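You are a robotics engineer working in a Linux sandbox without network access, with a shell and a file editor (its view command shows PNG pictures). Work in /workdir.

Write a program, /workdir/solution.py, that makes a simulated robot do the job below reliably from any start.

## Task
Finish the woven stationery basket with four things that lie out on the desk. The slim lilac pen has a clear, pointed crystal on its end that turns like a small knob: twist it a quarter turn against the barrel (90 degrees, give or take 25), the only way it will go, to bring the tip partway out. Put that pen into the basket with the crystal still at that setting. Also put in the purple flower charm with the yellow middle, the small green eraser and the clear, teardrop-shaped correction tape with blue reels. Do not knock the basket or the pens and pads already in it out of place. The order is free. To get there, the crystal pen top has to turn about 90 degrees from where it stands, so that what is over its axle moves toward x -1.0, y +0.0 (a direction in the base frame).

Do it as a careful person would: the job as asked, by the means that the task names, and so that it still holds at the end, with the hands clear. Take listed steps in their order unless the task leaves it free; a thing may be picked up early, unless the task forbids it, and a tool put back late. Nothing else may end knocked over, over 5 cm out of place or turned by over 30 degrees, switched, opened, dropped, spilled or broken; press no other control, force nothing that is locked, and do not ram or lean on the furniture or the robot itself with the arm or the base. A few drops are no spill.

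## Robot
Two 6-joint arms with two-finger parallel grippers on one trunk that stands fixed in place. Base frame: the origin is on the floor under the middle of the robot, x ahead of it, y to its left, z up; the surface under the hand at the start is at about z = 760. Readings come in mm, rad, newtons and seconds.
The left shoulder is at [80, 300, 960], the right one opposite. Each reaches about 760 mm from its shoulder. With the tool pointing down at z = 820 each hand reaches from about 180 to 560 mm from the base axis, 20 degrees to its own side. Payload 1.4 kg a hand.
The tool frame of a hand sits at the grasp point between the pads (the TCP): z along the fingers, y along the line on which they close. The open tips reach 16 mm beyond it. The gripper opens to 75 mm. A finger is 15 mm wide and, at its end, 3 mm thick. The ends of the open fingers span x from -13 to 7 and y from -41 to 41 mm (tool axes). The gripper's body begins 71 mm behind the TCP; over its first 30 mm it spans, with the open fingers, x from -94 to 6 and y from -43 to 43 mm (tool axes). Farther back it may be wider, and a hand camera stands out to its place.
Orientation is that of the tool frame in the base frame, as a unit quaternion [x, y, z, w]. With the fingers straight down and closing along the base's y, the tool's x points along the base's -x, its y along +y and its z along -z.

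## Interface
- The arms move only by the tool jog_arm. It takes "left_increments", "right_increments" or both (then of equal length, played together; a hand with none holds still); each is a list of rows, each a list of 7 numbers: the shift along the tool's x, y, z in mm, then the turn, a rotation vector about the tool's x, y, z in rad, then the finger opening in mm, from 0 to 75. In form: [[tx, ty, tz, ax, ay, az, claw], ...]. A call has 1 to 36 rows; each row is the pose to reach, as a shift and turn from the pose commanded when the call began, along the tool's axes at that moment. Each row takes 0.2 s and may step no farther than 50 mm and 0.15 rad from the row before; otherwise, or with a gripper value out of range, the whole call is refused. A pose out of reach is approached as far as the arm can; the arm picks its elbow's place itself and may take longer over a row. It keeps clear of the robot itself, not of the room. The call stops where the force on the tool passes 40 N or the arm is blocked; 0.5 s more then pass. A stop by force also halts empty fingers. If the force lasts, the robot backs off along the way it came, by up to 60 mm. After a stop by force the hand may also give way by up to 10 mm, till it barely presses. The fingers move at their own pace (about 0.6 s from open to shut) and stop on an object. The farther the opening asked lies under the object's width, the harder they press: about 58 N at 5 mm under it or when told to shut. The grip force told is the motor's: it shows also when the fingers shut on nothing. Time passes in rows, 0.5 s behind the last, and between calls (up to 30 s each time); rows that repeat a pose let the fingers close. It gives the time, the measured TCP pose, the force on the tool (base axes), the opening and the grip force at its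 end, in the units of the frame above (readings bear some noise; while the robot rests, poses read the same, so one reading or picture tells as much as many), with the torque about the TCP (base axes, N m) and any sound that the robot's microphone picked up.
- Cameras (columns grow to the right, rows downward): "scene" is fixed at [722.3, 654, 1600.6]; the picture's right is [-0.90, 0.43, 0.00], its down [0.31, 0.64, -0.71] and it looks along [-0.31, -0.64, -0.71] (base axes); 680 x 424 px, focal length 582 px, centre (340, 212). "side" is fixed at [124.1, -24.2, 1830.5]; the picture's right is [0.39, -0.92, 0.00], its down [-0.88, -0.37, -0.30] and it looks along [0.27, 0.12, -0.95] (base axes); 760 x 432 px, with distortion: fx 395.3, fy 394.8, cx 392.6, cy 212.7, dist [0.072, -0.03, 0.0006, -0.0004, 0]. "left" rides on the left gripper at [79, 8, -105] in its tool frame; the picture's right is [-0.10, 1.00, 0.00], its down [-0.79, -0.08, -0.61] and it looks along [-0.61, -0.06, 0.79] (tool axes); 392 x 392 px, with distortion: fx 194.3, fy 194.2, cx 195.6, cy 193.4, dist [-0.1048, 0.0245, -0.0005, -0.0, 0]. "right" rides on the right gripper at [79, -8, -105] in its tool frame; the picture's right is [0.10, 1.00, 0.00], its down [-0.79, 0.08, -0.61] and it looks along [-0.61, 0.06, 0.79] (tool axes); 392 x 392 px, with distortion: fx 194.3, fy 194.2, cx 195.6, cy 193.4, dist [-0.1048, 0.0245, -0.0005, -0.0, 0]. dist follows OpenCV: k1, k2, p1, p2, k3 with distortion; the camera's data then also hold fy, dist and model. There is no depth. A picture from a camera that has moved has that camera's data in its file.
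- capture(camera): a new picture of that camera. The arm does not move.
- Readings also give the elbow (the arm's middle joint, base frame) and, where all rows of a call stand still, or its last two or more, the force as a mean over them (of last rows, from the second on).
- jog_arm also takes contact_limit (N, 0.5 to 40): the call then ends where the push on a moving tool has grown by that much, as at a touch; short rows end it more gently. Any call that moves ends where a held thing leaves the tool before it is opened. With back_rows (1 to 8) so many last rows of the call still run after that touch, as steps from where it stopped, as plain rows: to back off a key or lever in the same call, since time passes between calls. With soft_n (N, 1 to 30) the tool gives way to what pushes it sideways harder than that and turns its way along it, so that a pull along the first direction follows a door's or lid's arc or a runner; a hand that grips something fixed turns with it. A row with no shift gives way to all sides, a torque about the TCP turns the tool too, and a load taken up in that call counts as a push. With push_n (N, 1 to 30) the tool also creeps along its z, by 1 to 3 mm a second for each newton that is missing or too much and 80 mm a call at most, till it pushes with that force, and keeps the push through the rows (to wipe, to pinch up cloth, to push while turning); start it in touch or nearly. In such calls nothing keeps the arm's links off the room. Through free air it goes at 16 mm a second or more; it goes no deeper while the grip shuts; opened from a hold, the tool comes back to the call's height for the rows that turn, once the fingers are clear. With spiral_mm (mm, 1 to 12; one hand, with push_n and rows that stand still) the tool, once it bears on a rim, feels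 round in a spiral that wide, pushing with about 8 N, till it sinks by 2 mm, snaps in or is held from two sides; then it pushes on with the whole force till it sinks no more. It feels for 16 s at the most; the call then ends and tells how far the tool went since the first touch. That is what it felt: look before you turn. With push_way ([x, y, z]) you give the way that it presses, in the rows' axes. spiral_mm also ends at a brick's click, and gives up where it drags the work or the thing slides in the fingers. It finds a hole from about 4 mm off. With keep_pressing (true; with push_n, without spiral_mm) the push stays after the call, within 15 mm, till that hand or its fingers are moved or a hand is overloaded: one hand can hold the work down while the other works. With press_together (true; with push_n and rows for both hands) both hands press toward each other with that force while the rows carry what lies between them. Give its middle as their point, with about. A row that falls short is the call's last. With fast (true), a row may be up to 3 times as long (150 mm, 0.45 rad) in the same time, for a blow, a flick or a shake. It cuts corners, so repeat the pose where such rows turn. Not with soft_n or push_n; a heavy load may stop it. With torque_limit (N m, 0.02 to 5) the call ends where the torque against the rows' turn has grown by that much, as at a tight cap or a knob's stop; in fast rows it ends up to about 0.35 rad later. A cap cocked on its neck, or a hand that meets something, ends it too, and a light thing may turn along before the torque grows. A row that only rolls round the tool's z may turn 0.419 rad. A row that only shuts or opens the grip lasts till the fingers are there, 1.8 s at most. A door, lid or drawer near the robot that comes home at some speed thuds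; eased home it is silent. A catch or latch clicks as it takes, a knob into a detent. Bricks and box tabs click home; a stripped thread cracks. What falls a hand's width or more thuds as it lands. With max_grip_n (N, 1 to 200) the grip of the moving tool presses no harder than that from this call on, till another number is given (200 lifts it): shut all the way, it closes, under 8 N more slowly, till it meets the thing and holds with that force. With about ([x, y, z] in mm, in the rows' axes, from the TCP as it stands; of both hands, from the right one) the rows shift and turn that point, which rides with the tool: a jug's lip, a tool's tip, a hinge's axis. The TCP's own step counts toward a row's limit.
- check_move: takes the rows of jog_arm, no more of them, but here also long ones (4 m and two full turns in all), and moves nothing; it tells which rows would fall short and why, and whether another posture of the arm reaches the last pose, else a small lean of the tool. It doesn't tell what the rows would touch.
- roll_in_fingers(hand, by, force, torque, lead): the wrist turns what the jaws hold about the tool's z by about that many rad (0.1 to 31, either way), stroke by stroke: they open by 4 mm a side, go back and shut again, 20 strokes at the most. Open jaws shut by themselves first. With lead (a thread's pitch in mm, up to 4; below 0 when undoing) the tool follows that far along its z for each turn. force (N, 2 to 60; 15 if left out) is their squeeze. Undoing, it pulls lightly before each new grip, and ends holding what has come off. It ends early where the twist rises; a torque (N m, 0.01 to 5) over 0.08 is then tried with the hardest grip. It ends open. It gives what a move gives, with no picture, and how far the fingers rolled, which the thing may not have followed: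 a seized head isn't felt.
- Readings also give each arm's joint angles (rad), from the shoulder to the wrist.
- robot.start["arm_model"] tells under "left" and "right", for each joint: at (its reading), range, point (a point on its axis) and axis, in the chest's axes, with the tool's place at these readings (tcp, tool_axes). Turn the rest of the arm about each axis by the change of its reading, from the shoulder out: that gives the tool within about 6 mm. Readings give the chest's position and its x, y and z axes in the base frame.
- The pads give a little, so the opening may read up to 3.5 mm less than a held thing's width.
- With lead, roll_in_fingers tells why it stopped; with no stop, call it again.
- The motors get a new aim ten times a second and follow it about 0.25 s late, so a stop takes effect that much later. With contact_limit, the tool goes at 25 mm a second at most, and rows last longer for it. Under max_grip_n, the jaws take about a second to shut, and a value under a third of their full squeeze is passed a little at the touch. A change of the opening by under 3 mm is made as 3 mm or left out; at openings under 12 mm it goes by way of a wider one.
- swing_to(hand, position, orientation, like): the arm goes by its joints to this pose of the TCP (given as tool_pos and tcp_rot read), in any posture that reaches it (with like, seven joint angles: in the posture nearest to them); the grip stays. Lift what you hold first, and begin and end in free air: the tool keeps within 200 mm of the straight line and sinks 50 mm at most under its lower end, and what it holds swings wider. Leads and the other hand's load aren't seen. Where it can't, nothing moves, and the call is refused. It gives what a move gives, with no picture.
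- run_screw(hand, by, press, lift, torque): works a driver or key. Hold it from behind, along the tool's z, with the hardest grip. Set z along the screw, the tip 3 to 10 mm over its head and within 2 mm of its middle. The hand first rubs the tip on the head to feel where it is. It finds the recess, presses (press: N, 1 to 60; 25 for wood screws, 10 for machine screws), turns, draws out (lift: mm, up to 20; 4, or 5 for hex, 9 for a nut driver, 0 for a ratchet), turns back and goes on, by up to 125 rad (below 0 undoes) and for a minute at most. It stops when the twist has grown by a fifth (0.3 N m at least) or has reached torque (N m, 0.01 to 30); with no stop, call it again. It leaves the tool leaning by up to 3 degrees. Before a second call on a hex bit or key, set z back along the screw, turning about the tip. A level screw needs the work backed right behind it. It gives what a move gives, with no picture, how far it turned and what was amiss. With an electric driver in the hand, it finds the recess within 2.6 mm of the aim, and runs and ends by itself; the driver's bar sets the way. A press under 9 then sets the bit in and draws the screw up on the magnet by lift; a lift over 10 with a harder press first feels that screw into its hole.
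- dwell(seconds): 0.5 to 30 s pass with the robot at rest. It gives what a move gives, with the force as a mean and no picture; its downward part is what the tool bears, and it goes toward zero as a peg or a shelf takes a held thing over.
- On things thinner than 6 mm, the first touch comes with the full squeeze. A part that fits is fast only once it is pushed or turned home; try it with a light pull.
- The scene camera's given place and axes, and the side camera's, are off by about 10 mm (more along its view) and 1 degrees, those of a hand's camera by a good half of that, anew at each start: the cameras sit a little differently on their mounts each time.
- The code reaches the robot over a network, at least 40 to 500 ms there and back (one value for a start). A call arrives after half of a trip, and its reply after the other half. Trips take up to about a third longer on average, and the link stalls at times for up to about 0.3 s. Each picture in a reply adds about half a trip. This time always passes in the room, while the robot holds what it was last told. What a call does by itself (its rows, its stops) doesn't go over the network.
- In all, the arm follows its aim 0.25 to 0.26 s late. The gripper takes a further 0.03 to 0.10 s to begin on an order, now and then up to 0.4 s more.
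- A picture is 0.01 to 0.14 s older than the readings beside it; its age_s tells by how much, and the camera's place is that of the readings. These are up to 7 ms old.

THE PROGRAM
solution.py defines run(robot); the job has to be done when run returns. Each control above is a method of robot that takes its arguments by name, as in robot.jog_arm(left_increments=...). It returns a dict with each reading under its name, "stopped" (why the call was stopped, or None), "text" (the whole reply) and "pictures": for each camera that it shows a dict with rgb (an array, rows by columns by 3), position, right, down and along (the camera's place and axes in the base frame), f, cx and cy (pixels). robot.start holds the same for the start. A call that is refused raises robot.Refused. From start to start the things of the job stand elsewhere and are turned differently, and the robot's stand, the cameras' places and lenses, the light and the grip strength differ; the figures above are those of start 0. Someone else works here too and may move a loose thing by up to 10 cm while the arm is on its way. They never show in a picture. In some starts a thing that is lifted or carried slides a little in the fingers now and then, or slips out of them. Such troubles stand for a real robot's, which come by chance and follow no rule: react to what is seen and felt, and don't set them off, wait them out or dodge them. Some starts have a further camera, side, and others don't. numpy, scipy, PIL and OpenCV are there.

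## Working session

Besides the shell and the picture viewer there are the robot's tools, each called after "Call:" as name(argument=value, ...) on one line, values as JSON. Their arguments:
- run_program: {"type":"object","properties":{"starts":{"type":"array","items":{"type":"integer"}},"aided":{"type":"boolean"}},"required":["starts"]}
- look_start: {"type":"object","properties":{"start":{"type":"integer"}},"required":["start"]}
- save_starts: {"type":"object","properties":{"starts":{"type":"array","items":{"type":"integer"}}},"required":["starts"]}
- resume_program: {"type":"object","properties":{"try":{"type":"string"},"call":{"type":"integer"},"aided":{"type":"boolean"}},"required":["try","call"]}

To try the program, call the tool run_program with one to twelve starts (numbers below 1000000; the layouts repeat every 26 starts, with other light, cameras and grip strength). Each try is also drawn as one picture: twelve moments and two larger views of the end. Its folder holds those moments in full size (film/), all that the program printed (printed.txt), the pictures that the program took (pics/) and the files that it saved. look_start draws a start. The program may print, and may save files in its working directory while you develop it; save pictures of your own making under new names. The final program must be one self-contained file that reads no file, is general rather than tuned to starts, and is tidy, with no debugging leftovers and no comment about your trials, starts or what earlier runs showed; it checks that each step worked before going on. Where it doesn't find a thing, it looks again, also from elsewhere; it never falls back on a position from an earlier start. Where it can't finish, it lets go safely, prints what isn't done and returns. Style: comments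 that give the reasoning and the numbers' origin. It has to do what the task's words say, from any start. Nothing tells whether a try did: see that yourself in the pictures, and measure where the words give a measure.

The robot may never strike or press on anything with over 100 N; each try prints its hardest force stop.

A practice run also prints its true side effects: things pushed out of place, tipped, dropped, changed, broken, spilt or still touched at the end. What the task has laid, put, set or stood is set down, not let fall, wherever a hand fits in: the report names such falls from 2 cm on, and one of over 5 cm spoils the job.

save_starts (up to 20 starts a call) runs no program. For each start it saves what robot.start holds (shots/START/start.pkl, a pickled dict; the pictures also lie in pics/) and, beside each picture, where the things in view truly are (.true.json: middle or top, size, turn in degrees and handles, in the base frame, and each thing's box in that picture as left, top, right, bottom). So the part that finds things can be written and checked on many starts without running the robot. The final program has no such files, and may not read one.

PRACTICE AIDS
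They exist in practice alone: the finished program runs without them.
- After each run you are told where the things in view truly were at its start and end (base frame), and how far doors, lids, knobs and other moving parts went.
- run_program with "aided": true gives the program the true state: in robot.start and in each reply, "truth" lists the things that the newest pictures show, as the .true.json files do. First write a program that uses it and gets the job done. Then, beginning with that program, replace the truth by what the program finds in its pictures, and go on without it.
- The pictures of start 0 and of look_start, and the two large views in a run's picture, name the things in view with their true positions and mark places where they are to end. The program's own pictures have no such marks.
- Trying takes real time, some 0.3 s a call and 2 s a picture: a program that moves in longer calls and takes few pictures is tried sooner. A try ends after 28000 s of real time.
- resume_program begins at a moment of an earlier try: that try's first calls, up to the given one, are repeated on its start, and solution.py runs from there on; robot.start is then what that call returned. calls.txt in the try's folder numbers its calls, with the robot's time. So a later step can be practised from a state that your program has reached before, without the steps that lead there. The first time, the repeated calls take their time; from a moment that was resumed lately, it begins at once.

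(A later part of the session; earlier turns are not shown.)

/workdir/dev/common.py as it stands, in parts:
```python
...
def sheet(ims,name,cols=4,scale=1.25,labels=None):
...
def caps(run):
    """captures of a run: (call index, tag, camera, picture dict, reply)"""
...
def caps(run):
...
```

```bash
cd /workdir; cat dev/p1_base.py dev/p2_see.py
```

```text
"""Put the pen, the charm, the eraser and the correction tape into the basket.

Each thing is found with a hand camera, picked from the desk and set down on
the basket's contents. On the way one hand holds the pen by its barrel while
the other turns the crystal. Units are mm, rad and N, in the base frame.
"""
from collections import namedtuple
from contextlib import suppress
from itertools import product

import cv2
import numpy as np
from scipy import ndimage
from scipy.spatial.transform import Rotation

UP = np.array([0.0, 0.0, 1.0])
DESK = 760.0
TIPS = 16.0  # the fingertips reach this far beyond the TCP

# The basket as measured in pictures: a round wall, pens and pads lying in its
# front half, and tall pads standing at its back.
RIM_RADIUS, RIM_Z = 193.0, 828.0  # where the wall is widest
FOOT_RADIUS = 165.0
CONTENTS_Z = 778.0
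# The bag clips, the magnets and the biscuit clip in it turn or flip at a touch:
# their places from the basket's middle, and how far to keep from them.
TRINKETS = (((-100, 50), 48), ((-47, 95), 55), ((22, -135), 30))

# The pen, in mm from its tip. Only the barrel stays still when the crystal turns.
PEN_GRIP, BARREL_END, LILAC_END, CRYSTAL_AT = 42.0, 81.0, 128.0, 150.0
PEN_VIEW = 58.0  # with the fingers over this point, the whole pen is in the picture

# width: across the grip. opening: of the fingers around it. squeeze: N.
# ends: how far it reaches along its axis from the grip. ways: how many grips,
# evenly spaced round the vertical, are alike. offset: of the grip along the
# axis, from the point that the hand aims at. lean: the fingers' greatest, in degrees.
Thing = namedtuple("Thing", "width opening squeeze ends ways offset lean")
THINGS = {
    "charm": Thing(45.0, 69.0, 25.0, (-24.0, 24.0), 10, 0.0, 40),
    "tape": Thing(30.0, 56.0, 25.0, (-16.0, 52.0), 2, 0.0, 40),
    "eraser": Thing(25.0, 50.0, 20.0, (-20.0, 20.0), 2, 0.0, 40),
    # The pen goes last, so that nothing set down after it pushes at the crystal.
    "pen": Thing(6.5, 34.0, 60.0, (-PEN_GRIP, 162.0 - PEN_GRIP), 2, PEN_GRIP - PEN_VIEW, 0),
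}

# misfit: the relative error of the patch's size against the thing's.
Sighting = namedtuple("Sighting", "misfit point axis")
CLEAR, LIKELY = 0.2, 0.3

QUARTER_TURN = np.pi / 2
TURN_SLACK = np.radians(12)  # half of what the task allows
SLIDE = 25.0  # how far a thing slides along the leaning fingers when they open
SHUT = 2.0  # a smaller opening means that the fingers are empty
ATTEMPTS = 6


class Trouble(Exception):
    """A step did not work; the hands have to be freed and the step redone."""


# ---------------------------------------------------------------- geometry

def unit(v):
    return v / np.linalg.norm(v, axis=-1, keepdims=True)


def turn(axis, angle):
    return Rotation.from_rotvec(np.multiply.outer(angle, unit(axis))).as_matrix()


def frame(z, x):
    """The tool orientation with its fingers along z and its x nearest to x."""
    x = unit(x - z * np.dot(x, z))
    return np.column_stack([x, np.cross(z, x), z])


def steps(half, step):
    return np.arange(-half, half + step / 2, step)


def hand_points(opening):
    """Points on the outside of a gripper, in its tool frame."""
    finger = [(2, 3, 16), (6, 7, -10), (-20, 7, -10), (6, 16, -31), (-35, 16, -31),
              *((x, 26, -55) for x in (4, -30, -65)), (-94, 24, -65)]
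    fingers = [(x, side * (opening / 2 + y), z) for x, y, z in finger for side in (1, -1)]
    body = product((6, -27, -60, -94), (-43, 0, 43), (-71, -86, -101))
    motor = [(-44 + 31 * np.cos(a), 31 * np.sin(a), z)
             for a in np.radians(range(0, 360, 45)) for z in range(-115, -210, -18)]
    camera = product((30, 63, 95), (-24, 24), (-92, -121))
    return np.array([*fingers, *body, *motor, *camera], float)


class Basket:
    def __init__(self, middle):
        self.middle = middle
        # Place, radius and height of what stands out over the flat contents.
        self.heaps = [(place, reach, 20) for place, reach in TRINKETS]

    def ground(self, points):
        """The height of what is to be kept clear of under each point."""
        dx, dy = points[..., 0] - self.middle[0], points[..., 1] - self.middle[1]
        radius = np.hypot(dx, dy)
        # The rim, 840 high at radius 175, is 10 mm thicker here for the arms' errors.
        height = np.interp(radius, [125, 138, 146, 158, 192, 204, 212, 225],
                           [CONTENTS_Z, 826, 842, 851, 851, 842, 826, DESK])
        # The standing pads: a steep slope behind the middle, earlier on the left.
        pads = 3 * np.maximum(dx - 25, np.minimum(dx + 15, dy - 65))
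        height = np.where((radius < 240) & (pads > 0), np.maximum(height, CONTENTS_Z + pads), height)
        for (x, y), reach, rise in self.heaps:
            near = np.hypot(dx - x, dy - y) < reach
            height = np.where(near, np.maximum(height, CONTENTS_Z + rise), height)
        # The robot: the beam, with its front at x = 165, and the shoulders on it.
        height = np.maximum(height, np.interp(points[..., 0], [175, 198], [865, DESK]))
        return np.where(np.hypot(points[..., 0] - 80, np.abs(points[..., 1]) - 300) < 70, 1000, height)

    def clearance(self, p, R, hull):
        """How far the hull could sink from each pose before it meets something."""
        points = p[..., None, :] + hull @ np.swapaxes(R, -1, -2)
        return (points[..., 2] - self.ground(points)).min(-1)

# ------------------------------------------------------------------ seeing

class View:
    """A picture with its camera's place, as three tints per pixel.

    The tints are logarithms: purple against green, blue against amber, and
    brightness. Exposure and colour cast then only add constants, which drop
    out when the desk's own tints are taken away.
    """

    def __init__(self, picture, shift=np.zeros(3)):
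        self.axes = np.array([picture["right"], picture["down"], picture["along"]])
        self.position = np.array(picture["position"]) + shift @ self.axes
        self.focal = np.array([picture["f"], picture.get("fy", picture["f"])])
        self.centre = np.array([picture["cx"], picture["cy"]]) - 0.5
        self.k1, self.k2 = picture.get("dist", (0.0, 0.0))[:2]
        smooth = cv2.GaussianBlur(picture["rgb"].astype(np.float32), (0, 0), 0.9)
        r, g, b = cv2.split(np.log(smooth + 6))  # the 6 tames the grain in shadows
        self.tints = np.dstack([(r + b) / 2 - g, b - r, g])

    def sample(self, points):
        """The tints at a 2-D array of points in the room; NaN outside the picture."""
        c = (points - self.position) @ self.axes.T
        n = c[..., :2] / np.maximum(c[..., 2:], 1e-3)
        r2 = np.minimum((n * n).sum(-1, keepdims=True), 4)
        pixels = self.centre + self.focal * n * (1 + self.k1 * r2 + self.k2 * r2 * r2)
        return cv2.remap(self.tints, np.clip(pixels, -9, 9999).astype(np.float32), None,
                         cv2.INTER_LINEAR, borderValue=(np.nan,) * 3)


def best_offset(score, rounds, dimensions):
    """Maximise score(offsets) over ever finer grids, given as (half width, step)."""
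    best = np.zeros(3)
    for half, step in rounds:
        axes = [steps(half, step)] * dimensions + [[0.0]] * (3 - dimensions)
        offsets = best + np.array(list(product(*axes)))
        scores = score(offsets[:, None], step)
        best = offsets[scores.argmax()]
    return best, scores.max()


def fit_fingers(view, p, R):
    """How far the camera sits from its stated place, judged by the open fingers.

    The dark fingers' edges, traced from pictures, are moved until the picture
    is brighter just outside them than just inside. Returns the camera's shift
    in its own axes and the contrast found.
    """
    z, knots = np.linspace(-36, 12, 25), (-36, -20, 0, 12)
    inner = np.column_stack([np.interp(z, knots, (-37, -29, -16, -3.5)), np.full(25, 37.5), z])
    outer = np.column_stack([np.full(25, 5.5), np.interp(z, knots, (57, 49.7, 43.6, 42)), z])
    edges = p + np.vstack([inner, outer, inner * (1, -1, 1), outer * (1, -1, 1)]) @ R.T
    outward = np.repeat((-1, 1, 1, -1), 25)[:, None] * R[:, 1]

    def contrast(shifts, step):
        gap = (0.7 + 0.7 * step) * outward
        rise = view.sample(edges - shifts + gap) - view.sample(edges - shifts - gap)
        return np.nan_to_num(rise[..., 2]).mean(1)

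    shift, score = best_offset(contrast, ((21, 3), (4, 1), (1, 0.25)), 3)
    return view.axes @ shift, score


def fit_basket(view):
    """The basket's middle, from the front half of its outline, or None.

    The weave is more amber and brighter than the desk. Seen at a slant, the
    foot of the wall stands out beyond the rim on the near side.
    """
    ahead = np.array([680.0, 0.0, RIM_Z])
    angles = np.radians(np.arange(80, 281, 2))
    outward = np.column_stack([np.cos(angles), np.sin(angles), 0 * angles])
    scale = (view.position[2] - RIM_Z) / (view.position[2] - DESK - 5)

    def outline(offsets, step):
        middles = ahead + offsets
        foot = scale * FOOT_RADIUS + (1 - scale) * ((view.position - middles) * outward).sum(-1)
        radius = np.maximum(RIM_RADIUS, foot)[..., None]
        inside, outside = (view.sample(middles + (radius + gap) * outward)
                           for gap in (-3 - step, 3 + step))
        return np.clip(np.nan_to_num((inside - outside) @ (0, -2.5, 1)), -1, 1).mean(1)

    offset, score = best_offset(outline, ((270, 6), (9, 1.5)), 2)
    return ahead + offset if score > 0.35 else None


def disc(radius):
    return cv2.getStructuringElement(cv2.MORPH_ELLIPSE, (2 * radius + 1,) * 2)


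def blobs(mask):
    """Each patch of a 1 mm grid: cells about its middle, middle, axis, length, width."""
    closed = cv2.morphologyEx(mask.astype(np.uint8), cv2.MORPH_CLOSE, disc(3))
    labels, _ = ndimage.label(ndimage.binary_fill_holes(closed))
    for label, box in enumerate(ndimage.find_objects(labels), 1):
        cells = np.argwhere(labels[box] == label) + (box[0].start, box[1].start)
        if len(cells) > 120:
            middle = cells.mean(0)
            spread, axes = np.linalg.eigh(np.cov(cells.T))
            width, length = np.sqrt(12 * spread + 1)  # of a rectangle with this spread
            yield cells - middle, middle, axes[:, 1], length, width


def misfit(*ratios):
    return np.abs(np.log(ratios)).max()


# The finders take the desk's tints on a 1 mm grid. Their thresholds are half
# of each thing's tint; their sizes are those of its patch in a clear view.

def find_eraser(purple, blue, bright):
    for _, middle, axis, length, width in blobs((purple < -0.3) & (blue > 0.1)):
        yield Sighting(misfit(length / 36, width / 27), middle, axis)


def find_charm(purple, blue, bright):
    for cells, middle, _, length, width in blobs(purple > 0.06):
        # With five petals the fifth moment points along one. A grip across
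        # that line has a petal's side under each pad.
        petal = np.angle(((cells @ (1, 1j)) ** 5).sum()) / 5
        yield Sighting(misfit(length / 44, width / 42), middle, np.array([np.cos(petal), np.sin(petal)]))


def find_pen(purple, blue, bright):
    spots = cv2.blur(bright, (7, 7)) - cv2.blur(bright, (29, 29))
    for _, middle, axis, length, width in blobs(purple > 0.11):
        # The axis is to point at the crystal, a bright spot 17 mm beyond one end.
        ends = middle + np.outer((1, -1), (length / 2 + 17) * axis)
        ahead, behind = ndimage.map_coordinates(spots, ends.T, order=1)
        axis = axis * np.sign(ahead - behind)
        if abs(ahead - behind) > 0.15:
            point = middle + (PEN_VIEW - LILAC_END / 2) * axis
            yield Sighting(misfit(length / 133, (width / 11) ** 0.4), point, axis)


def find_tape(purple, blue, bright):
    blue = np.minimum(blue, cv2.morphologyEx(blue, cv2.MORPH_TOPHAT, disc(16)) + 0.05)
    hub, ring = np.pad(disc(4), 6), disc(10) - np.pad(disc(6), 4)
    reels = cv2.filter2D(0.6 * blue - bright, -1, hub / hub.sum() - ring / ring.sum())
    for _, middle, axis, length, width in blobs((blue > 0.3) & (np.abs(purple) < 0.1)):
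        # The case is widest, and is gripped, at the cream reel with the blue hub.
        near = np.linalg.norm(np.indices(reels.shape).T - middle, axis=-1).T < 33
        reel = np.unravel_index((reels * near).argmax(), reels.shape)
        if reels[reel] > 0.22 and blue[near].max() > 0.5:  # white paper reaches 0.4
            yield Sighting(misfit(length / 48, width / 15) / 2.5, reel, axis * np.sign(axis @ (middle - reel)))


FINDERS = {"pen": find_pen, "tape": find_tape, "eraser": find_eraser, "charm": find_charm}


def find(view, name, basket, around, half):
    """The best sighting of a thing on the desk within `half` of a place, or None."""
    x, y = np.meshgrid(around[0] + steps(half, 1), around[1] + steps(half, 1), indexing="ij")
    points = np.dstack([x, y, np.full_like(x, DESK + (4 if name == "pen" else 8))])
    tints = view.sample(points)
    # Leave out what lies beyond the desk's edge (480 mm before the basket's
    # middle), what is too far off to make out, and all that is seen through
    # the basket, whose contents come in the same colours.
    desk = np.isfinite(tints[..., 0]) & (np.hypot(x - view.position[0], y - view.position[1]) < 330)
    desk &= (basket[0] - 500 < x) & (x < basket[0] - 30) & (np.abs(y - basket[1]) < 600)
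    for z in (770, 840, 920):
        share = min((z - DESK) / (view.position[2] - DESK), 1)
        desk &= np.hypot(*(points + share * (view.position - points) - basket).T[:2]).T > 170
    if not desk.any():
        return None
    dark = desk & (tints[..., 2] <= np.median(tints[desk, 2]))
    tints = np.where(desk[..., None], tints - np.median(tints[dark], 0), 0)
    best = min(FINDERS[name](*cv2.split(tints.astype(np.float32))), key=lambda s: s.misfit, default=None)
    if best is None:
        return None
    return Sighting(best.misfit, np.array([*(points[0, 0, :2] + best.point), DESK]), np.array([*best.axis, 0.0]))


def find_shaft(view, near, axis):
    """The end of a held pen's lilac shaft and its direction, or None.

    The end is expected at `near`, the shaft running up to it along `axis`.
    Both are found on the sheet through that line that faces the camera.
    """
    sheet = np.array([axis, unit(np.cross(axis, near - view.position))])
    corner = near + (-120, -70) @ sheet
    purple = view.sample(corner + np.indices((200, 141)).transpose(1, 2, 0) @ sheet)[..., 0]
    shafts = [(cells, middle, along * np.sign(along[0]))
              for cells, middle, along, length, width in blobs(purple - np.nanmedian(purple) > 0.13)
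              if length > 25 and width < 18 and abs(along[0]) > 0.8]
    if not shafts:
        return None
    cells, middle, along = max(shafts, key=lambda shaft: shaft[1][0])
    return corner + (middle + along * np.percentile(cells @ along, 99)) @ sheet, along @ sheet


def locate_crystal(views, crystal, axis):
    """A held pen's crystal and axis, from views round that axis, or None.

    `crystal` and `axis` are where they are expected. The clear crystal hardly
    shows, so this goes by the lilac shaft: each view gives a ray to the
    shaft's end and a plane through its length.
    """
    rays, planes = [], []
    for view in views:
        shaft = find_shaft(view, crystal - (CRYSTAL_AT - LILAC_END) * axis, axis)
        if shaft:
            ray = unit(shaft[0] - view.position)
            rays.append((np.eye(3) - np.outer(ray, ray), view.position))
            planes.append(unit(np.cross(ray, shaft[1])))
    if len(rays) < 2:
        return None
    end = np.linalg.solve(sum(off for off, _ in rays), sum(off @ camera for off, camera in rays))
    print('   residuals', [np.linalg.norm(off @ (end - camera)) for off, camera in rays])  #DEV
    found = np.linalg.svd(planes)[2][2]
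    found *= np.sign(found @ axis)
    if max(np.linalg.norm(off @ (end - camera)) for off, camera in rays) > 10 or found @ axis < 0.9:
        return None
    return end + (CRYSTAL_AT - LILAC_END) * found, found
```

```bash
cd /workdir; cat dev/p3_arm.py; cat dev/shim.py; cat dev/lg.py; cat dev/t42.py
```

```text
# ------------------------------------------------------------------ moving

class Arm:
    """One arm with its gripper and camera.

    Moves are planned in joint angles: azimuth, lift, elbow bend, and the
    wrist's pitch, yaw and roll. jog_arm takes steps from the last command, so
    the command is tracked here as `aim` (where the arm should be) plus `trim`
    (what is added to make up for friction and sag).
    """

    # The ranges of arm_model in these angles. The elbow is kept bent, since in
    # a straight arm the joints' friction reads as a great force and stops it.
    LOW = np.array([-2.0, -1.5, 0.3, -1.296, -1.536, -2.059])
    HIGH = np.array([2.0, 2.0, 2.80, 1.776, 1.536, 2.059])

    def __init__(self, robot, side):
        self.robot, self.side = robot, side
        self.sign = 1 if side == "left" else -1
        model = robot.start["arm_model"][side]
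        point, tool = np.array(model["point"]), np.array(model["tool_axes"])
        wrist = point[6] + tool[2] * np.dot(point[5] - point[6], tool[2])
        self.shoulder = np.array([*point[0, :2], point[1, 2]]) + robot.start["chest position"]
        self.offset = np.linalg.norm((point[1] - point[0])[:2])
        self.links = np.linalg.norm([point[3] - point[1], point[4] - point[3], wrist - point[4]], axis=1)
        self.tcp = tool @ (model["tcp"] - wrist)
        self.opening = 75.0
        self.held = None  # the name of what it holds
        self.load = np.zeros((0, 3))  # that thing's tail and head, in the tool frame
        self.grasp = None  # the tool pose of the latest grasp planned for it
        self.tried = []  # those of its earlier attempts
        self.camera_shift = np.zeros(3)
        self.home = self.stance(0.35 * self.sign, 290, 940, 0)
        self.read(robot.start)
        self.sync()

    def joints(self, p, R):
        x, z = R[..., 0], R[..., 2]
        wrist = p - R @ self.tcp - self.shoulder
        azimuth = np.arctan2(wrist[..., 1], wrist[..., 0])
        out = np.stack([np.cos(azimuth), np.sin(azimuth), 0 * azimuth], -1)
        yaw = np.arcsin(np.clip(np.sum(z * np.cross(UP, out), -1), -1, 1))
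        pitch = np.arctan2(np.sum(z * out, -1), z[..., 2] + 0 * azimuth) % (2 * np.pi)
        x0 = np.cos(pitch)[..., None] * out - np.sin(pitch)[..., None] * UP
        roll = np.arctan2(np.sum(np.cross(x0, x) * z, -1), np.sum(x0 * x, -1))
        a, b, c = self.links
        r = np.hypot(wrist[..., 0], wrist[..., 1]) - self.offset - c * np.sin(pitch)
        h = wrist[..., 2] - c * np.cos(pitch)
        # Out of reach, the bend comes out as 0, which is outside its range.
        bend = np.arccos(np.clip((r * r + h * h - a * a - b * b) / (2 * a * b), -1, 1))
        lift = np.arctan2(r, h) - np.arctan2(b * np.sin(bend), a + b * np.cos(bend))
        return np.stack([azimuth, lift, bend, pitch - lift - bend, yaw, roll], -1)

    def pose(self, q):
        out = np.stack([np.cos(q[..., 0]), np.sin(q[..., 0]), 0 * q[..., 0]], -1)
        angles = np.cumsum(q[..., 1:4], -1)[..., None]
        along = np.sin(angles) * out[..., None, :] + np.cos(angles) * UP
        wrist = self.shoulder + self.offset * out + self.links @ along
        yaw, roll, side = q[..., 4:5], q[..., 5:6], np.cross(UP, out)
        z = np.cos(yaw) * along[..., 2, :] + np.sin(yaw) * side
        x0 = np.cross(side, along[..., 2, :])
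        x = np.cos(roll) * x0 + np.sin(roll) * np.cross(z, x0)
        R = np.stack([x, np.cross(z, x), z], -1)
        return wrist + R @ self.tcp, R

    def slack(self, q):
        """The least angle between a joint and the end of its range."""
        return np.minimum(q - self.LOW, self.HIGH - q).min(-1)

    def bearing(self, p):
        return np.arctan2(p[1] - self.shoulder[1], p[0] - self.shoulder[0])

    def stance(self, azimuth, radius, z, tilt):
        """Joints for a TCP so placed about the shoulder, the fingers leaning outward."""
        p = np.array([*(self.shoulder[:2] + radius * np.array([np.cos(azimuth), np.sin(azimuth)])), z])
        return self.joints(p, Rotation.from_euler("ZY", [azimuth, np.pi - tilt]).as_matrix())

    def read(self, reply):
        self.p = np.array(reply[self.side + "_tool_pos"])
        self.R = Rotation.from_quat(reply[self.side + "_tcp_rot"]).as_matrix()
        self.q = self.joints(self.p, self.R)
        self.width = reply[self.side + "_grip_width"]

    def sync(self):
        """Make the command known again, by commanding the pose that is read."""
        self.aim, self.trim = self.q, np.zeros(6)
        quaternion = Rotation.from_matrix(self.R).as_quat().tolist()
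        with suppress(self.robot.Refused):  # the reading is near enough to get away by
            self.read(self.robot.swing_to(hand=self.side, position=self.p.tolist(),
                                          orientation=quaternion))

    def send(self, commands, **options):
        last = self.aim + self.trim
        for rows in np.array_split(commands, -(-len(commands) // 30)):
            (p0, R0), (p, R) = self.pose(last), self.pose(rows)
            increments = np.column_stack([(p - p0) @ R0, Rotation.from_matrix(R0.T @ R).as_rotvec(),
                                          np.full(len(rows), self.opening)])
            reply = self.robot.jog_arm(**{self.side + "_increments": increments.tolist()}, **options)
            self.read(reply)
            if reply["stopped"]:
                raise Trouble(reply["stopped"])
            if self.held and self.width < SHUT:
                raise Trouble(f"the {self.held} has slipped out of the fingers")
            if "out of reach" in reply["text"]:
                raise Trouble(f"the {self.side} arm falls short")
            last = rows[-1]

    def follow(self, path, trim=None, step=25.0):
        """Go through joint angles, `step` mm or a like turn to the row, and come to rest."""
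        if self.slack(path[-1]) < 0:
            raise Trouble(f"a pose is out of the {self.side} arm's reach")
        trim = self.trim if trim is None else trim
        path = np.vstack([self.aim, path]) + np.linspace(self.trim, trim, len(path) + 1)
        path[1:] = np.clip(path[1:], self.LOW, self.HIGH)
        p, R = self.pose(path)
        turns = Rotation.from_matrix(R[:-1].transpose(0, 2, 1) @ R[1:]).magnitude()
        way = np.maximum(np.linalg.norm(np.diff(p, axis=0), axis=1), 250 * turns)
        rows = np.r_[0, np.cumsum(way / step + 1e-9)]
        at = np.r_[np.linspace(0, rows[-1], int(rows[-1]) + 2)[1:], rows[-1]]
        commands = np.column_stack([np.interp(at, rows, angles) for angles in path.T])
        self.send(commands)
        self.aim, self.trim = commands[-1] - trim, trim

    def slide(self, p, R=None, step=15.0):
        """Move the TCP along a straight line."""
        p0, R0 = self.pose(self.aim)
        share = np.linspace(0, 1, 21)[1:, None]
        spin = Rotation.from_matrix(R0.T @ (R0 if R is None else R)).as_rotvec()
        self.follow(self.joints(p0 + share * (p - p0), R0 @ Rotation.from_rotvec(share * spin).as_matrix()), step=step)

    def shift(self, by, step=15.0):
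        self.slide(self.pose(self.aim)[0] + by, step=step)

    def settle(self):
        """Add to the command what friction and sag keep the joints short of the aim."""
        for _ in range(3):
            if np.linalg.norm(self.p - self.pose(self.aim)[0]) < 1.5:
                break
            self.follow(self.aim[None], np.clip(self.trim + 0.8 * (self.aim - self.q), -0.05, 0.05))

    def stay(self, rows, **options):
        self.send(np.array([self.aim + self.trim] * rows), **options)

    def grip(self, opening, squeeze=200.0):
        self.opening = float(np.clip(opening, 0, 75))
        self.stay(6, max_grip_n=squeeze)

    def release(self, opening):
        self.held, self.load = None, np.zeros((0, 3))
        self.grip(opening)

    def touch_down(self):
        """Creep straight down until the tool bears lightly on something."""
        # In free air a call sinks it by about a 25th of its distance from the shoulder.
        least = np.linalg.norm((self.p - self.shoulder)[:2]) / 40
        for _ in range(6):
            before = self.p[2]
            self.stay(12, push_n=2.0, push_way=(-UP @ self.R).tolist())
            if before - self.p[2] < least:
                break
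        self.aim = self.q

    def back_off(self):
        """Draw the fingers straight back, up to 70 mm, as far as the joints allow."""
        p, R = self.pose(self.aim)
        path = self.joints(p - np.outer(range(5, 71, 5), R[:, 2]), R)
        path = path[np.cumprod(self.slack(path) > 0) > 0]
        if len(path):
            self.follow(path, step=15)

    def hull(self):
        return np.vstack([hand_points(self.width), self.load])

    def picture(self):
        return self.robot.capture(camera=self.side)["pictures"][self.side]

    def look(self):
        return View(self.picture(), self.camera_shift)




# ---- development logging ----
import pickle as _pickle, traceback as _tb
np.set_printoptions(precision=1, suppress=True, linewidth=200, legacy='1.25')
class _Proxy:
    def __init__(s, robot):
        s._r = robot; s.start = robot.start; s.Refused = robot.Refused
        s.log = [('start', {}, robot.start, '')]; s.last = dict(robot.start); s.tag = ''
        s.T = {t['name']: t for t in robot.start.get('truth', [])}
    def __getattr__(s, name):
        f = getattr(s._r, name)
        def call(**kw):
            r = f(**kw)
            s.last.update({k: v for k, v in r.items() if k not in ('pictures',)})
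            s.T.update({t['name']: t for t in r.get('truth', [])})
            stack = [fr.name for fr in _tb.extract_stack()[:-1] if fr.filename.endswith('solution.py')]
            s.log.append((name, kw, dict(s.last, pictures={c: {k: v for k, v in p.items() if k != 'rgb'} for c, p in r.get('pictures', {}).items()}), s.tag + ' ' + '>'.join(stack[2:])))
            if r.get('stopped'): print('   [stopped]', len(s.log) - 1, r['stopped'])
            return r
        return call
    def true(s, name):
        return np.array(s.T[name]['centre']) if name in s.T else np.full(3, np.nan)
    def thing(s, name):
        return s.true({'pen': 'lilac crystal pen', 'tape': 'correction tape supply reel', 'eraser': 'marbled eraser', 'charm': 'flower charm'}[name])
    def crystal(s):
        if 'crystal pen top' not in s.T: return np.zeros(3), np.zeros(3), 0
        t = s.T['crystal pen top']; a = np.array(t['centre']) - s.true('lilac crystal pen'); a = unit(a / 88 + np.array(t['axis']))
        return np.array(t['centre']) + 19 * a, a, t['now']
    def held(s, arm, name=None):
        name = name or arm.held
        if not s.T: return '#%d' % (len(s.log) - 1)
        fresh = [t['name'] for t in s.last.get('truth', [])]
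        return '#%d true %s in tool %s %s' % (len(s.log) - 1, s.thing(name), (s.thing(name) - arm.p) @ arm.R, '' if any(name in f for f in fresh) else 'STALE')
_run = run
def run(robot):
    global DEV
    p = DEV = _Proxy(robot)
    try:
        _run(p)
        if p.T:
            first = {}
            for _, _, r, _ in p.log:
                for t in r.get('truth', []): first.setdefault(t['name'], t)
            p.capture(camera='scene')
            mv = [(n, np.linalg.norm(p.true(n) - t['centre']), (p.T[n].get('yaw', 0) - t.get('yaw', 0) + 180) % 360 - 180) for n, t in first.items()]
            print('MOVED', [(n, round(d), round(a)) for n, d, a in mv if (d > 2 or abs(a) > 3) and not any(k in n for k in ('crystal', 'correction', 'charm', 'marbled'))])
    finally:
        p.log[0] = ('start', {}, dict(robot.start, pictures={c: {k: v for k, v in q.items() if k != 'rgb'} for c, q in robot.start['pictures'].items()}), '')
        _pickle.dump(p.log, open('log.pkl', 'wb'))
import pickle,numpy as np,sys
np.set_printoptions(precision=1,suppress=True,linewidth=220)
d=sys.argv[1];a,b=int(sys.argv[2]),int(sys.argv[3]);names=sys.argv[4:]
L=pickle.load(open('/workdir/runs/'+d+'/log.pkl','rb'))
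for i in range(a,min(b,len(L))):
    n,kw,r,tag=L[i]
    s=kw.get('hand') or kw.get('camera') or ('left' if 'left_increments' in kw else 'right')
    if s not in('left','right'): s='left'
    T={t['name']:t for t in r.get('truth',[])}
    extra=[l for l in r['text'].split('\n') if ':' not in l or any(k in l for k in ('short','reach','stopped','clear','sound','heard'))]
    print(i,n[:5],s[0],'>'.join(x for x in tag.strip().split('>') if x not in('send','follow','attempt','stow','picture'))[-26:].ljust(26),np.array(r[s+'_tool_pos']),'F',np.array(r[s+'_force']),r[s+'_grip_width'],np.degrees(r[s+'_joint angles']).round()[[0,1,3,4,5,6]].astype(int),*[[t['centre'] for k,t in T.items() if nm in k][:1] for nm in names],*[e[:230] for e in extra if e!='taken'])
import sys; sys.path.insert(0,'/workdir'); sys.path.insert(0,'/workdir/dev')
from common import *
import solution as S, types
from scipy.spatial.transform import Rotation
O=types.ModuleType('O'); exec(open('dev_bak3/p1_base.py').read()+open('dev_bak3/p2_see.py').read(),O.__dict__)
n=0;same=0
for d in sorted(glob.glob('runs/01[0-8]_*')+glob.glob('runs/02*')):
    d=os.path.basename(d)
    try: C=caps(d)
    except Exception as e: continue
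    k=0
    for c in C:
        if 'present' in c[1]: k=0
        elif 'twist' in c[1]: k+=1
        else: continue
        p=np.array(c[4][c[2]+'_tool_pos']);R=Rotation.from_quat(c[4][c[2]+'_tcp_rot']).as_matrix()
        if 'present' in c[1]: near,ax=p+R@(65,0,12),R[:,0]
        else: ax=-R[:,2]; near=p-((45 if k<=3 else 12)+22)*ax
        v=S.View(c[3]); a=O.find_shaft(v,near,ax); b=S.find_shaft(v,near,ax); n+=1
        if a is None or b is None or np.linalg.norm(a[0]-b[0])>2: print(d,c[0],k,None if a is None else (a[0]-near)@R,None if b is None else (b[0]-near)@R)
        else: same+=1
print(n,same)
```

```bash
cd /workdir; cat dev/p4_job.py
```

```text
# ----------------------------------------------------------------- the job

class Job:
    def __init__(self, robot):
        self.robot = robot
        self.arms = [Arm(robot, "left"), Arm(robot, "right")]
        self.basket = None
        self.misses = []  # where a thing seemed to be, but could not be taken
        self.stowed = set()  # what has last left a hand over the basket
        self.turned = 0.0  # how far the crystal has been turned
        self.troubled = False  # whether the hands have to be freed before the next step

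    # -- getting about

    def travel(self, arm, goal, gap=30.0):
        """Go to these joint angles, arching over the basket as far as needed."""
        arm.sync()
        share = np.linspace(0, 1, 41)[1:, None]
        for arch in np.arange(0, 0.8, 0.05):
            path = arm.aim + share * (goal - arm.aim)
            path[:-1, 1] -= arch * np.sin(np.pi * share[:-1, 0]) ** 0.7
            if self.basket is None:
                break
            room = self.basket.clearance(*arm.pose(path), arm.hull())
            if room.min() >= min(gap, room[0], room[-1]) - 2:
                break
        else:
            raise Trouble("there is no clear way past the basket")
        arm.follow(path)

    def park(self, arm):
        self.travel(arm, arm.home)

    def above(self, arm, p, R, height):
        """Joints for hovering over a grasp, leaning outward where reach demands it."""
        across = turn(UP, arm.bearing(p)) @ (0, -1, 0)
        q = arm.joints(p + height * UP, turn(across, np.radians(range(0, 50, 3))) @ R)
        fits = np.flatnonzero(arm.slack(q) > 0.03)
        if not len(fits):
            raise Trouble("there is no room above the grasp")
        return q[fits[0]]

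    def rise(self, arm):
        arm.follow(np.linspace(arm.aim, self.above(arm, arm.p, arm.R, 70), 10), step=15)

    # -- looking

    def prepare(self):
        """Find the basket, and each hand camera's true place on its gripper."""
        for arm in self.arms:
            self.park(arm)
        places = [fit_basket(View(self.robot.capture(camera="scene")["pictures"]["scene"]))]
        for arm in self.arms:
            pictures = [self.robot.start["pictures"][arm.side]]
            for azimuth in (-0.1, -0.45, -0.7):
                self.travel(arm, arm.stance(azimuth * arm.sign, 430, 1000, 0.45))
                pictures.append(arm.picture())
            # In the mean of several pictures the background blurs and the fingers stay sharp.
            mean = View(pictures[-1])
            mean.tints = np.mean([View(picture).tints for picture in pictures], 0)
            arm.camera_shift, contrast = fit_fingers(mean, arm.p, arm.R)
            fits = [fit_basket(View(picture, arm.camera_shift)) for picture in pictures[1:]]
            print(arm.side, 'shift', arm.camera_shift, round(contrast, 2), fits)  #DEV
            fits = [fit for fit in fits if fit is not None]
            places.append(np.median(fits, 0) if fits else None)
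            self.park(arm)
        places = [place for place in places if place is not None]
        if not places:
            raise Trouble("the basket is not to be seen")
        self.basket = Basket(np.mean(places, 0))
        print('basket', self.basket.middle, places, 'true', DEV.true('woven basket'))  #DEV

    def sweep(self, arms, rings):
        """Views of the desk from rings of (radius, tilt, first azimuth) about each shoulder."""
        for (radius, tilt, first), arm in product(rings, arms):
            for azimuth in first - 0.43 * np.arange(4):
                self.travel(arm, arm.stance(azimuth * arm.sign, radius, 940, tilt))
                yield arm, arm.look()
            self.park(arm)

    def search(self, name):
        """Sweep the desk until the thing is seen clearly. Returns the best sighting, or None."""
        arms = self.arms if name in ("charm", "eraser") else self.arms[::-1]
        best, least = None, 2 * CLEAR if name in self.stowed else np.inf
        for arm, view in self.sweep(arms, ((330, 0.1, 0.45), (220, 0.0, 0.65), (430, 0.3, 0.55))):
            seen = find(view, name, self.basket.middle, arm.p, 330)
            if seen: print('search', name, arm.side, round(seen.misfit, 2), seen.point)  #DEV
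            if seen and seen.misfit < LIKELY:
                doubt = seen.misfit + CLEAR * sum(np.linalg.norm(seen.point - miss) < 40 for miss in self.misses)
                if doubt < least:
                    best, least = seen, doubt
            if least < CLEAR:
                self.park(arm)
                break
        return best

    def left_out(self):
        """The things that are still to be seen on the desk."""
        names = set()
        for arm, view in self.sweep(self.arms, ((350, 0.15, 0.45),)):
            for name in THINGS:
                seen = find(view, name, self.basket.middle, arm.p, 330)
                if seen and seen.misfit < 0.45: print('left out', name, arm.side, round(seen.misfit, 2), seen.point)  #DEV
                if seen and seen.misfit < CLEAR:
                    names.add(name)
        return names

    # -- taking from the desk

    def plan_grasp(self, arm, name, seen):
        """The cost and the tool pose of the best grasp with this arm, or None."""
        thing, best = THINGS[name], None
        hull = hand_points(thing.opening)
        for way, lean in product(range(thing.ways), np.radians(steps(thing.lean, 10))):
            x = turn(UP, 2 * np.pi * way / thing.ways) @ seen.axis
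            # Leaning about the closing line keeps both tips on the desk.
            R = frame(-UP, x) @ turn(np.array([0.0, 1.0, 0.0]), lean)
            p = seen.point + 2 * UP - R @ (0, 0, TIPS - 2)
            around = np.array([-10 * UP, 25 * UP, 25 * UP + thing.offset * seen.axis])
            slack = arm.slack(arm.joints(p + around, R)).min()
            if slack < 0.04 or self.basket.clearance(p, R, hull) < -3:
                continue
            # Best is upright, far from the joints' limits and like the hand's present
            # pose. A grasp that was tried here before counts as leaning by 12 degrees.
            repeats = sum(np.linalg.norm(p - p0) < 40 and np.abs(R - R0).max() < 0.12 for p0, R0 in arm.tried)
            cost = 3 * abs(lean) + max(0.5 - slack, 0) + 0.05 * np.linalg.norm(R - arm.R) + 0.6 * repeats
            if best is None or cost < best[0]:
                best = cost, p, R
        return best

    def choose_arm(self, name, seen):
        """The arm with the easiest grasp and the shortest reach to the basket."""
        costs = {arm: plan[0] + np.linalg.norm(arm.shoulder - self.basket.middle) / 100
                 for arm in self.arms if (plan := self.plan_grasp(arm, name, seen))}
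        if not costs:
            self.misses.append(seen.point)
            raise Trouble(f"the {name} lies where neither hand can take it")
        return min(costs, key=costs.get)

    def look_near(self, arm, name, expected):
        """A closer sighting. A glint can hide a thing, so the camera is rolled about if need be."""
        for roll in (0.0, 0.5, -1.0):
            if roll:
                arm.follow(np.clip(arm.aim + (0, 0, 0, 0, 0, roll), arm.LOW, arm.HIGH)[None])
            seen = find(arm.look(), name, self.basket.middle, expected, 200)
            print('look', name, roll, seen and round(seen.misfit, 2), 'off', None if seen is None else (seen.point - arm.p) @ arm.R)  #DEV
            if seen and seen.misfit < LIKELY:
                return seen
        self.misses.append(expected)
        raise Trouble(f"the {name} is not where it was seen")

    def aim_at(self, arm, name, seen):
        """Bring the open fingers just over the thing, looking after every move.

        The arm's readings are off by a centimetre, but camera and fingers are
        off together, so the error shrinks as the fingers close in.
        """
        height = 85
        for _ in range(8):
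            plan = self.plan_grasp(arm, name, seen)
            if plan is None:
                raise Trouble(f"the {name} is out of the {arm.side} arm's reach")
            p, R = arm.grasp = plan[1:]
            off = np.linalg.norm((arm.p - p)[:2])
            if height == 22 and off < 3:
                return seen, p, R
            height = 22 if off < 30 else 85
            if height == 22:
                arm.slide(p + height * UP, R)
                arm.settle()
            else:
                self.travel(arm, self.above(arm, p, R, height))
            seen = self.look_near(arm, name, seen.point)
        raise Trouble(f"the hand does not come to rest over the {name}")

    def pick(self, arm, name, seen):
        thing = THINGS[name]
        arm.grip(75)
        seen, p, R = self.aim_at(arm, name, seen)
        p = p + thing.offset * seen.axis
        arm.slide(p + 22 * UP, R)
        arm.settle()
        arm.grip(thing.opening)
        arm.touch_down()
        print('touched', arm.p, (seen.point - arm.p) @ arm.R)  #DEV
        arm.grip(0, thing.squeeze)
        print('gripped', arm.width, arm.p)  #DEV
        if abs(arm.width - thing.width) > 0.2 * thing.width + 1:
            raise Trouble(f"the fingers did not close properly on the {name}")
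        self.stowed.discard(name)
        arm.grasp = p, R
        arm.held, arm.load = name, np.outer(np.linspace(*thing.ends, 9), seen.axis @ R) + (0, 0, 10)
        self.rise(arm)
        arm.look()  #DEV
        print('lifted', arm.width, arm.p, DEV.held(arm))  #DEV

    def lay(self, arm, p, R):
        """Set the held thing down on the desk."""
        self.travel(arm, self.above(arm, p, R, 85))
        arm.slide(p + 15 * UP, R)
        arm.touch_down()
        arm.release(THINGS[arm.held].opening)
        self.rise(arm)

    # -- turning the crystal

    def present(self, holder):
        """Hold the pen up, crystal toward the other hand. Returns crystal, axis, holder's z."""
        # Steep and leaning to the other side, it leaves both wrists far from
        # their limits, and the open desk lies under it and behind it in the views.
        axis = Rotation.from_euler("ZY", [-105 * holder.sign, 27], degrees=True).apply(UP)
        crystal = np.array([self.basket.middle[0] - 360, 30.0 * holder.sign, 940.0])
        fingers = unit(axis * axis[2] - UP)
        facing = np.sign(holder.load[-1, 0])  # +1 with the crystal on the camera's side
        tcp = crystal - (CRYSTAL_AT - PEN_GRIP) * axis - 12 * fingers
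        self.travel(holder, holder.joints(tcp, frame(fingers, facing * axis)))
        holder.settle()
        shaft = find_shaft(holder.look(), holder.p + holder.R @ (65, 0, 12), holder.R[:, 0])
        if shaft is None:
            raise Trouble("the pen does not show in the hand")
        reach = (shaft[0] - holder.p) @ holder.R[:, 0]
        grip = LILAC_END - reach if facing > 0 else reach
        print('presented', holder.side, facing, 'grip', grip, DEV.held(holder))  #DEV
        if not 20 < grip < BARREL_END - 15:  # a pad is 15 mm wide
            raise Trouble("the pen is not held by its barrel")
        return crystal + (PEN_GRIP - grip) * axis, axis, fingers

    def twist(self, holder):
        twister = self.arms[holder is self.arms[0]]
        crystal, axis, fingers = self.present(holder)

        def rolled(roll):
            return frame(-axis, turn(-axis, roll) @ fingers)

        # The pen is located by the twisting hand's own camera, rolled round it. The
        # two arms' readings can be 40 mm apart, so the first round keeps well aside:
        # seen end-on, the shaft would hide behind the crystal.
        twister.grip(75)
        self.travel(twister, twister.joints(crystal + 90 * axis, rolled(0)))
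        for aside, standoff, rolls in ((50, 55, (-66, -22, 22, 66)), (0, 12, (70, 0, -70))):
            views = []
            for roll in np.radians(rolls):
                twister.slide(crystal + rolled(roll) @ (aside, 0, -standoff), rolled(roll))
                twister.settle()
                views.append(twister.look())
            found = locate_crystal(views, crystal, axis)
            if found is None:
                raise Trouble("the crystal cannot be made out")
            print('pen at', found[0] - crystal, np.degrees(found[1] - axis), 'vs true', (found[0] - DEV.crystal()[0]) @ rolled(0))  #DEV
            crystal, axis = found

        def clasp(roll):
            """The tool pose with the middle of the pads on the crystal."""
            return crystal + rolled(roll) @ (3, 0, 0), rolled(roll)

        # The six-sided crystal lay on a flat, so there are flats 30 degrees round.
        first = np.radians(30)
        twister.slide(*clasp(first))
        twister.settle()
        print('before', DEV.crystal())  #DEV
        twister.grip(25)
        twister.grip(0, 20)
        print('closed', twister.width, DEV.crystal())  #DEV
        # The crystal turns anticlockwise seen from its point; 4 degrees go into play.
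        angle = QUARTER_TURN - self.turned + np.radians(4)
        for roll in np.linspace(first, first - angle, 5)[1:]:
            if not 8.5 < twister.width < 17:  # the crystal is 13 to 16 across, the shaft 8
                raise Trouble("the fingers do not have the crystal")
            before = twister.R
            try:
                twister.slide(*clasp(roll), step=10)
            finally:
                self.turned += Rotation.from_matrix(twister.R @ before.T).as_rotvec() @ axis
            print('twisted', round(np.degrees(self.turned)), twister.width, DEV.crystal())  #DEV
        twister.grip(50)
        twister.shift(70 * axis)
        self.park(twister)

    # -- setting down in the basket

    def plan_drop(self, arm):
        """The joints for the lowest release over the contents, and its spot in the basket."""
        name, load = arm.held, arm.load
        hull = np.vstack([hand_points(THINGS[name].width + 12), load])
        rolls = [side * roll for side in (1, -1) for roll in range(62, 111, 4)]
        angles = np.radians(list(product((-25, -12, 0, 12, 25), range(115, 161, 4), rolls)))
        R = Rotation.from_euler("ZYZ", angles + (arm.bearing(self.basket.middle), 0, 0)).as_matrix()
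        if name == "pen":
            # A push on its edges would turn the crystal, so it is held 5 degrees up.
            R = R[(R @ unit(load[-1] - load[0]))[:, 2] > np.sin(np.radians(5))]
        best = None
        for dx, dy in product(range(-70, 11, 10), range(-60, 61, 15)):
            p = self.basket.middle + (dx, dy, 0) - R @ load.mean(0)
            p[:, 2] -= self.basket.clearance(p, R, hull)
            q = arm.joints(p, R)
            height = (p + R @ load.mean(0))[:, 2] - CONTENTS_Z
            cost = height + 0.04 * np.hypot(dx + 25, dy - 20)
            cost[arm.slack(q) < 0.08] = np.inf
            lands = (p - self.basket.middle)[:, None] + np.vstack([load, load + SLIDE * UP]) @ R.transpose(0, 2, 1)
            for place, reach in TRINKETS:
                cost += np.maximum(reach - np.linalg.norm(lands[..., :2] - place, axis=-1).min(1), 0)
            i = cost.argmin()
            if best is None or cost[i] < best[0]:
                best = cost[i], q[i], (dx, dy)
                DEV.height = round(height[i])  #DEV
        return best[1:]

    def place(self, arm):
        name = arm.held
        lift = np.array([0.0, -1.0, 0.0, 0.0, 0.0, 0.0])  # raises the hand 700 mm to the rad
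        # A hand that stops high has met something, and tries another spot. If that
        # happens again, it is more likely the stretched arm that reads too high.
        for leeway in (18, 28, 38):
            q, spot = self.plan_drop(arm)
            print('drop', name, arm.side, spot, DEV.height, np.degrees(q))  #DEV
            self.travel(arm, q + 0.15 * lift)
            arm.settle()
            arm.look()  #DEV
            arm.follow(np.linspace(arm.aim, q + 0.02 * lift, 10), step=12)
            print('low', arm.p, arm.p - arm.pose(arm.aim)[0], DEV.held(arm))  #DEV
            arm.touch_down()
            print('touched', arm.p, arm.p - arm.pose(q)[0], DEV.held(arm))  #DEV
            if arm.p[2] < max(arm.pose(q)[0][2], CONTENTS_Z + 27) + leeway:
                break
            arm.follow(np.linspace(arm.aim, q + 0.15 * lift, 10))
            self.basket.heaps.append((spot, 25, 12))
        else:
            raise Trouble(f"the {name} does not get down into the basket")
        arm.sync()
        DEV.z0 = DEV.thing(name)  #DEV
        arm.release(arm.width + 12)
        self.stowed.add(name)
        self.basket.heaps.append(((arm.p + SLIDE * arm.R[:, 2] - self.basket.middle)[:2], 40, 12))
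        arm.shift(-35 * arm.R[:, 2] + 25 * UP, step=8)
        print('PLACED', name, arm.side, 'planned', DEV.height, 'moved', DEV.thing(name) - DEV.z0, 'rel', DEV.thing(name) - DEV.true('woven basket'))  #DEV
        arm.follow(np.linspace(arm.aim, arm.aim + 0.13 * lift, 10))
        self.park(arm)

    # -- the whole

    def recover(self):
        """Free both hands and park them; the empty one first, as it may be at the crystal."""
        for arm in sorted(self.arms, key=lambda arm: arm.held is not None):
            arm.sync()
            if arm.held and arm.width > SHUT:
                self.lay(arm, *arm.grasp)
            elif np.abs(arm.q - arm.home).max() > 0.1:
                if arm.held and np.linalg.norm((arm.p - self.basket.middle)[:2]) < FOOT_RADIUS:
                    self.stowed.add(arm.held)
                arm.release(arm.width + 20)
                arm.back_off()
            self.park(arm)
        self.troubled = False

    def attempt(self, step, *arguments):
        """Do a step, and again after each trouble. Returns its result, or None."""
        for _ in range(ATTEMPTS):
            try:
                if self.troubled:
                    self.recover()
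                return step(*arguments)
            except (Trouble, self.robot.Refused) as trouble:
                print(f"Trouble: {trouble}.")
                self.troubled = True

    def stow(self, name):
        seen = self.search(name)
        if seen is None:
            if name in self.stowed:
                return
            raise Trouble(f"the {name} is not to be seen on the desk")
        arm = self.choose_arm(name, seen)
        try:
            self.pick(arm, name, seen)
            if name == "pen" and self.turned < QUARTER_TURN - TURN_SLACK:
                self.twist(arm)
            self.place(arm)
        finally:
            if arm.grasp:
                arm.tried.append(arm.grasp)


def run(robot):
    job = Job(robot)
    job.attempt(job.prepare)
    if job.basket is None:
        print("Nothing is done: the basket was not found.")
        return
    to_do = set(THINGS)
    for _ in range(2):
        for name in THINGS:
            if name in to_do:
                job.attempt(job.stow, name)
        to_do = job.attempt(job.left_out) or set()
        if not to_do:
            break
    job.attempt(job.recover)
    for name in sorted(to_do | set(THINGS) - job.stowed):
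        print(f"Not done: the {name} is not in the basket.")
    if abs(job.turned - QUARTER_TURN) > TURN_SLACK:
        print("Not done: the crystal is not at a quarter turn.")
```

```bash
cd /workdir; grep -n -E "Trouble|residuals|presented|pen at" runs/022_start42/printed.txt runs/022_start74/printed.txt | cut -c1-220; cat > dev/t45.py <<'E'
import sys; sys.path.insert(0,'/workdir'); sys.path.insert(0,'/workdir/dev')
from common import *
C=[c for c in caps(sys.argv[1]) if 'twist' in c[1] and 'present' not in c[1]]
n=int(sys.argv[2])
sheet([c[3]['rgb'] for c in C[:n]],'tw.png',cols=4,scale=1.0,labels=[c[0] for c in C[:n]])
E
python dev/t45.py 022_start42 8
```

```text
runs/022_start42/printed.txt:42:presented right 1.0 grip 35.00145662666827 #178 true [394. -80. 843.] in tool [-2.4  7.   8. ] 
runs/022_start42/printed.txt:43:   residuals [15.052028460977503, 58.55815283734258, 27.003864787318317, 27.906765283882148]
runs/022_start42/printed.txt:44:Trouble: the crystal cannot be made out.
runs/022_start42/printed.txt:52:presented right 1.0 grip 37.99901478880771 #245 true [393. -81. 841.] in tool [-4.2  6.8  8.2] 
runs/022_start42/printed.txt:53:   residuals [15.392599051540486, 56.98687032378545, 24.80267431051665, 27.837159410089225]
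runs/022_start42/printed.txt:54:Trouble: the crystal cannot be made out.
runs/022_start42/printed.txt:62:presented right 1.0 grip 33.99993274881291 #312 true [392. -79. 844.] in tool [-0.8  6.3  9. ] 
runs/022_start42/printed.txt:63:   residuals [15.395029794733862, 57.647172247679414, 25.827015599246835, 27.688391235376876]
runs/022_start42/printed.txt:64:Trouble: the crystal cannot be made out.
runs/022_start42/printed.txt:72:Trouble: stopped in row 6 (right hand): the held thing left the tool; the commanded pose is now the measured one.
runs/022_start42/printed.txt:80:presented right 1.0 grip 35.003098038176915 #413 true [394. -79. 844.] in tool [-2.5  6.5  8.5] 
runs/022_start42/printed.txt:81:   residuals [15.804259587667643, 57.4696964423987, 26.51863969771704, 27.765830955603203]
runs/022_start42/printed.txt:82:Trouble: the crystal cannot be made out.
runs/022_start42/printed.txt:90:presented right 1.0 grip 36.00076630766458 #474 true [393. -79. 842.] in tool [-2.8  6.1  8.8] 
runs/022_start42/printed.txt:91:   residuals [16.12875395396401, 57.612537958072636, 26.258250656169295, 27.59989572484045]
runs/022_start42/printed.txt:92:Trouble: the crystal cannot be made out.
runs/022_start42/printed.txt:102:presented right 1.0 grip 34.001587864478395 #560 true [394. -78. 845.] in tool [-0.8  6.8  8.7] 
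runs/022_start42/printed.txt:103:   residuals [0.3752232111344969, 0.9632751969509189, 0.29466193918122413, 1.1753030722551687]
runs/022_start42/printed.txt:104:pen at [ 10.2  -2.1 -10. ] [ 0.7  1.3 -0.5] vs true [ 1.5  1.1 -0. ]
runs/022_start42/printed.txt:105:   residuals [0.41247955352382504, 0.6580368699671298, 0.5123837149709378]
runs/022_start42/printed.txt:106:pen at [-0.3 -2.1 -0.1] [-0.   0.2 -0.1] vs true [-0.8  0.3  0. ]
runs/022_start74/printed.txt:51:presented right 1.0 grip 36.99488192749729 #199 true [398. -77. 837.] in tool [-6.7  8.9 12.9] 
runs/022_start74/printed.txt:52:   residuals [25.05400017475899, 25.195635743270305, 11.135872806376298, 14.369814050051856]
runs/022_start74/printed.txt:53:Trouble: the crystal cannot be made out.
runs/022_start74/printed.txt:61:presented right -1.0 grip 53.99864259076816 #259 true [391. -89. 823.] in tool [22.8  0.5 10.9] 
runs/022_start74/printed.txt:62:   residuals [21.804685668954527, 58.664195860827114, 27.8068414186841, 30.9037476164866]
runs/022_start74/printed.txt:63:Trouble: the crystal cannot be made out.
runs/022_start74/printed.txt:72:presented right 1.0 grip 35.97959248535706 #331 true [399. -76. 838.] in tool [-5.   9.3 13. ] 
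runs/022_start74/printed.txt:73:   residuals [0.9166378976581138, 1.0356564677298439, 0.41469044957428913, 0.7203863142690305]
runs/022_start74/printed.txt:74:pen at [ 16.4  12.3 -29.6] [ 9.   3.7 -1.6] vs true [14.5 -0.2  9.1]
runs/022_start74/printed.txt:75:   residuals [4.531283081896098, 2.3602523574362877, 5.632930114939619]
runs/022_start74/printed.txt:76:pen at [ 6.5  2.4 11.3] [ 0.9  0.4 -0.3] vs true [11.   5.6 -3.2]
```

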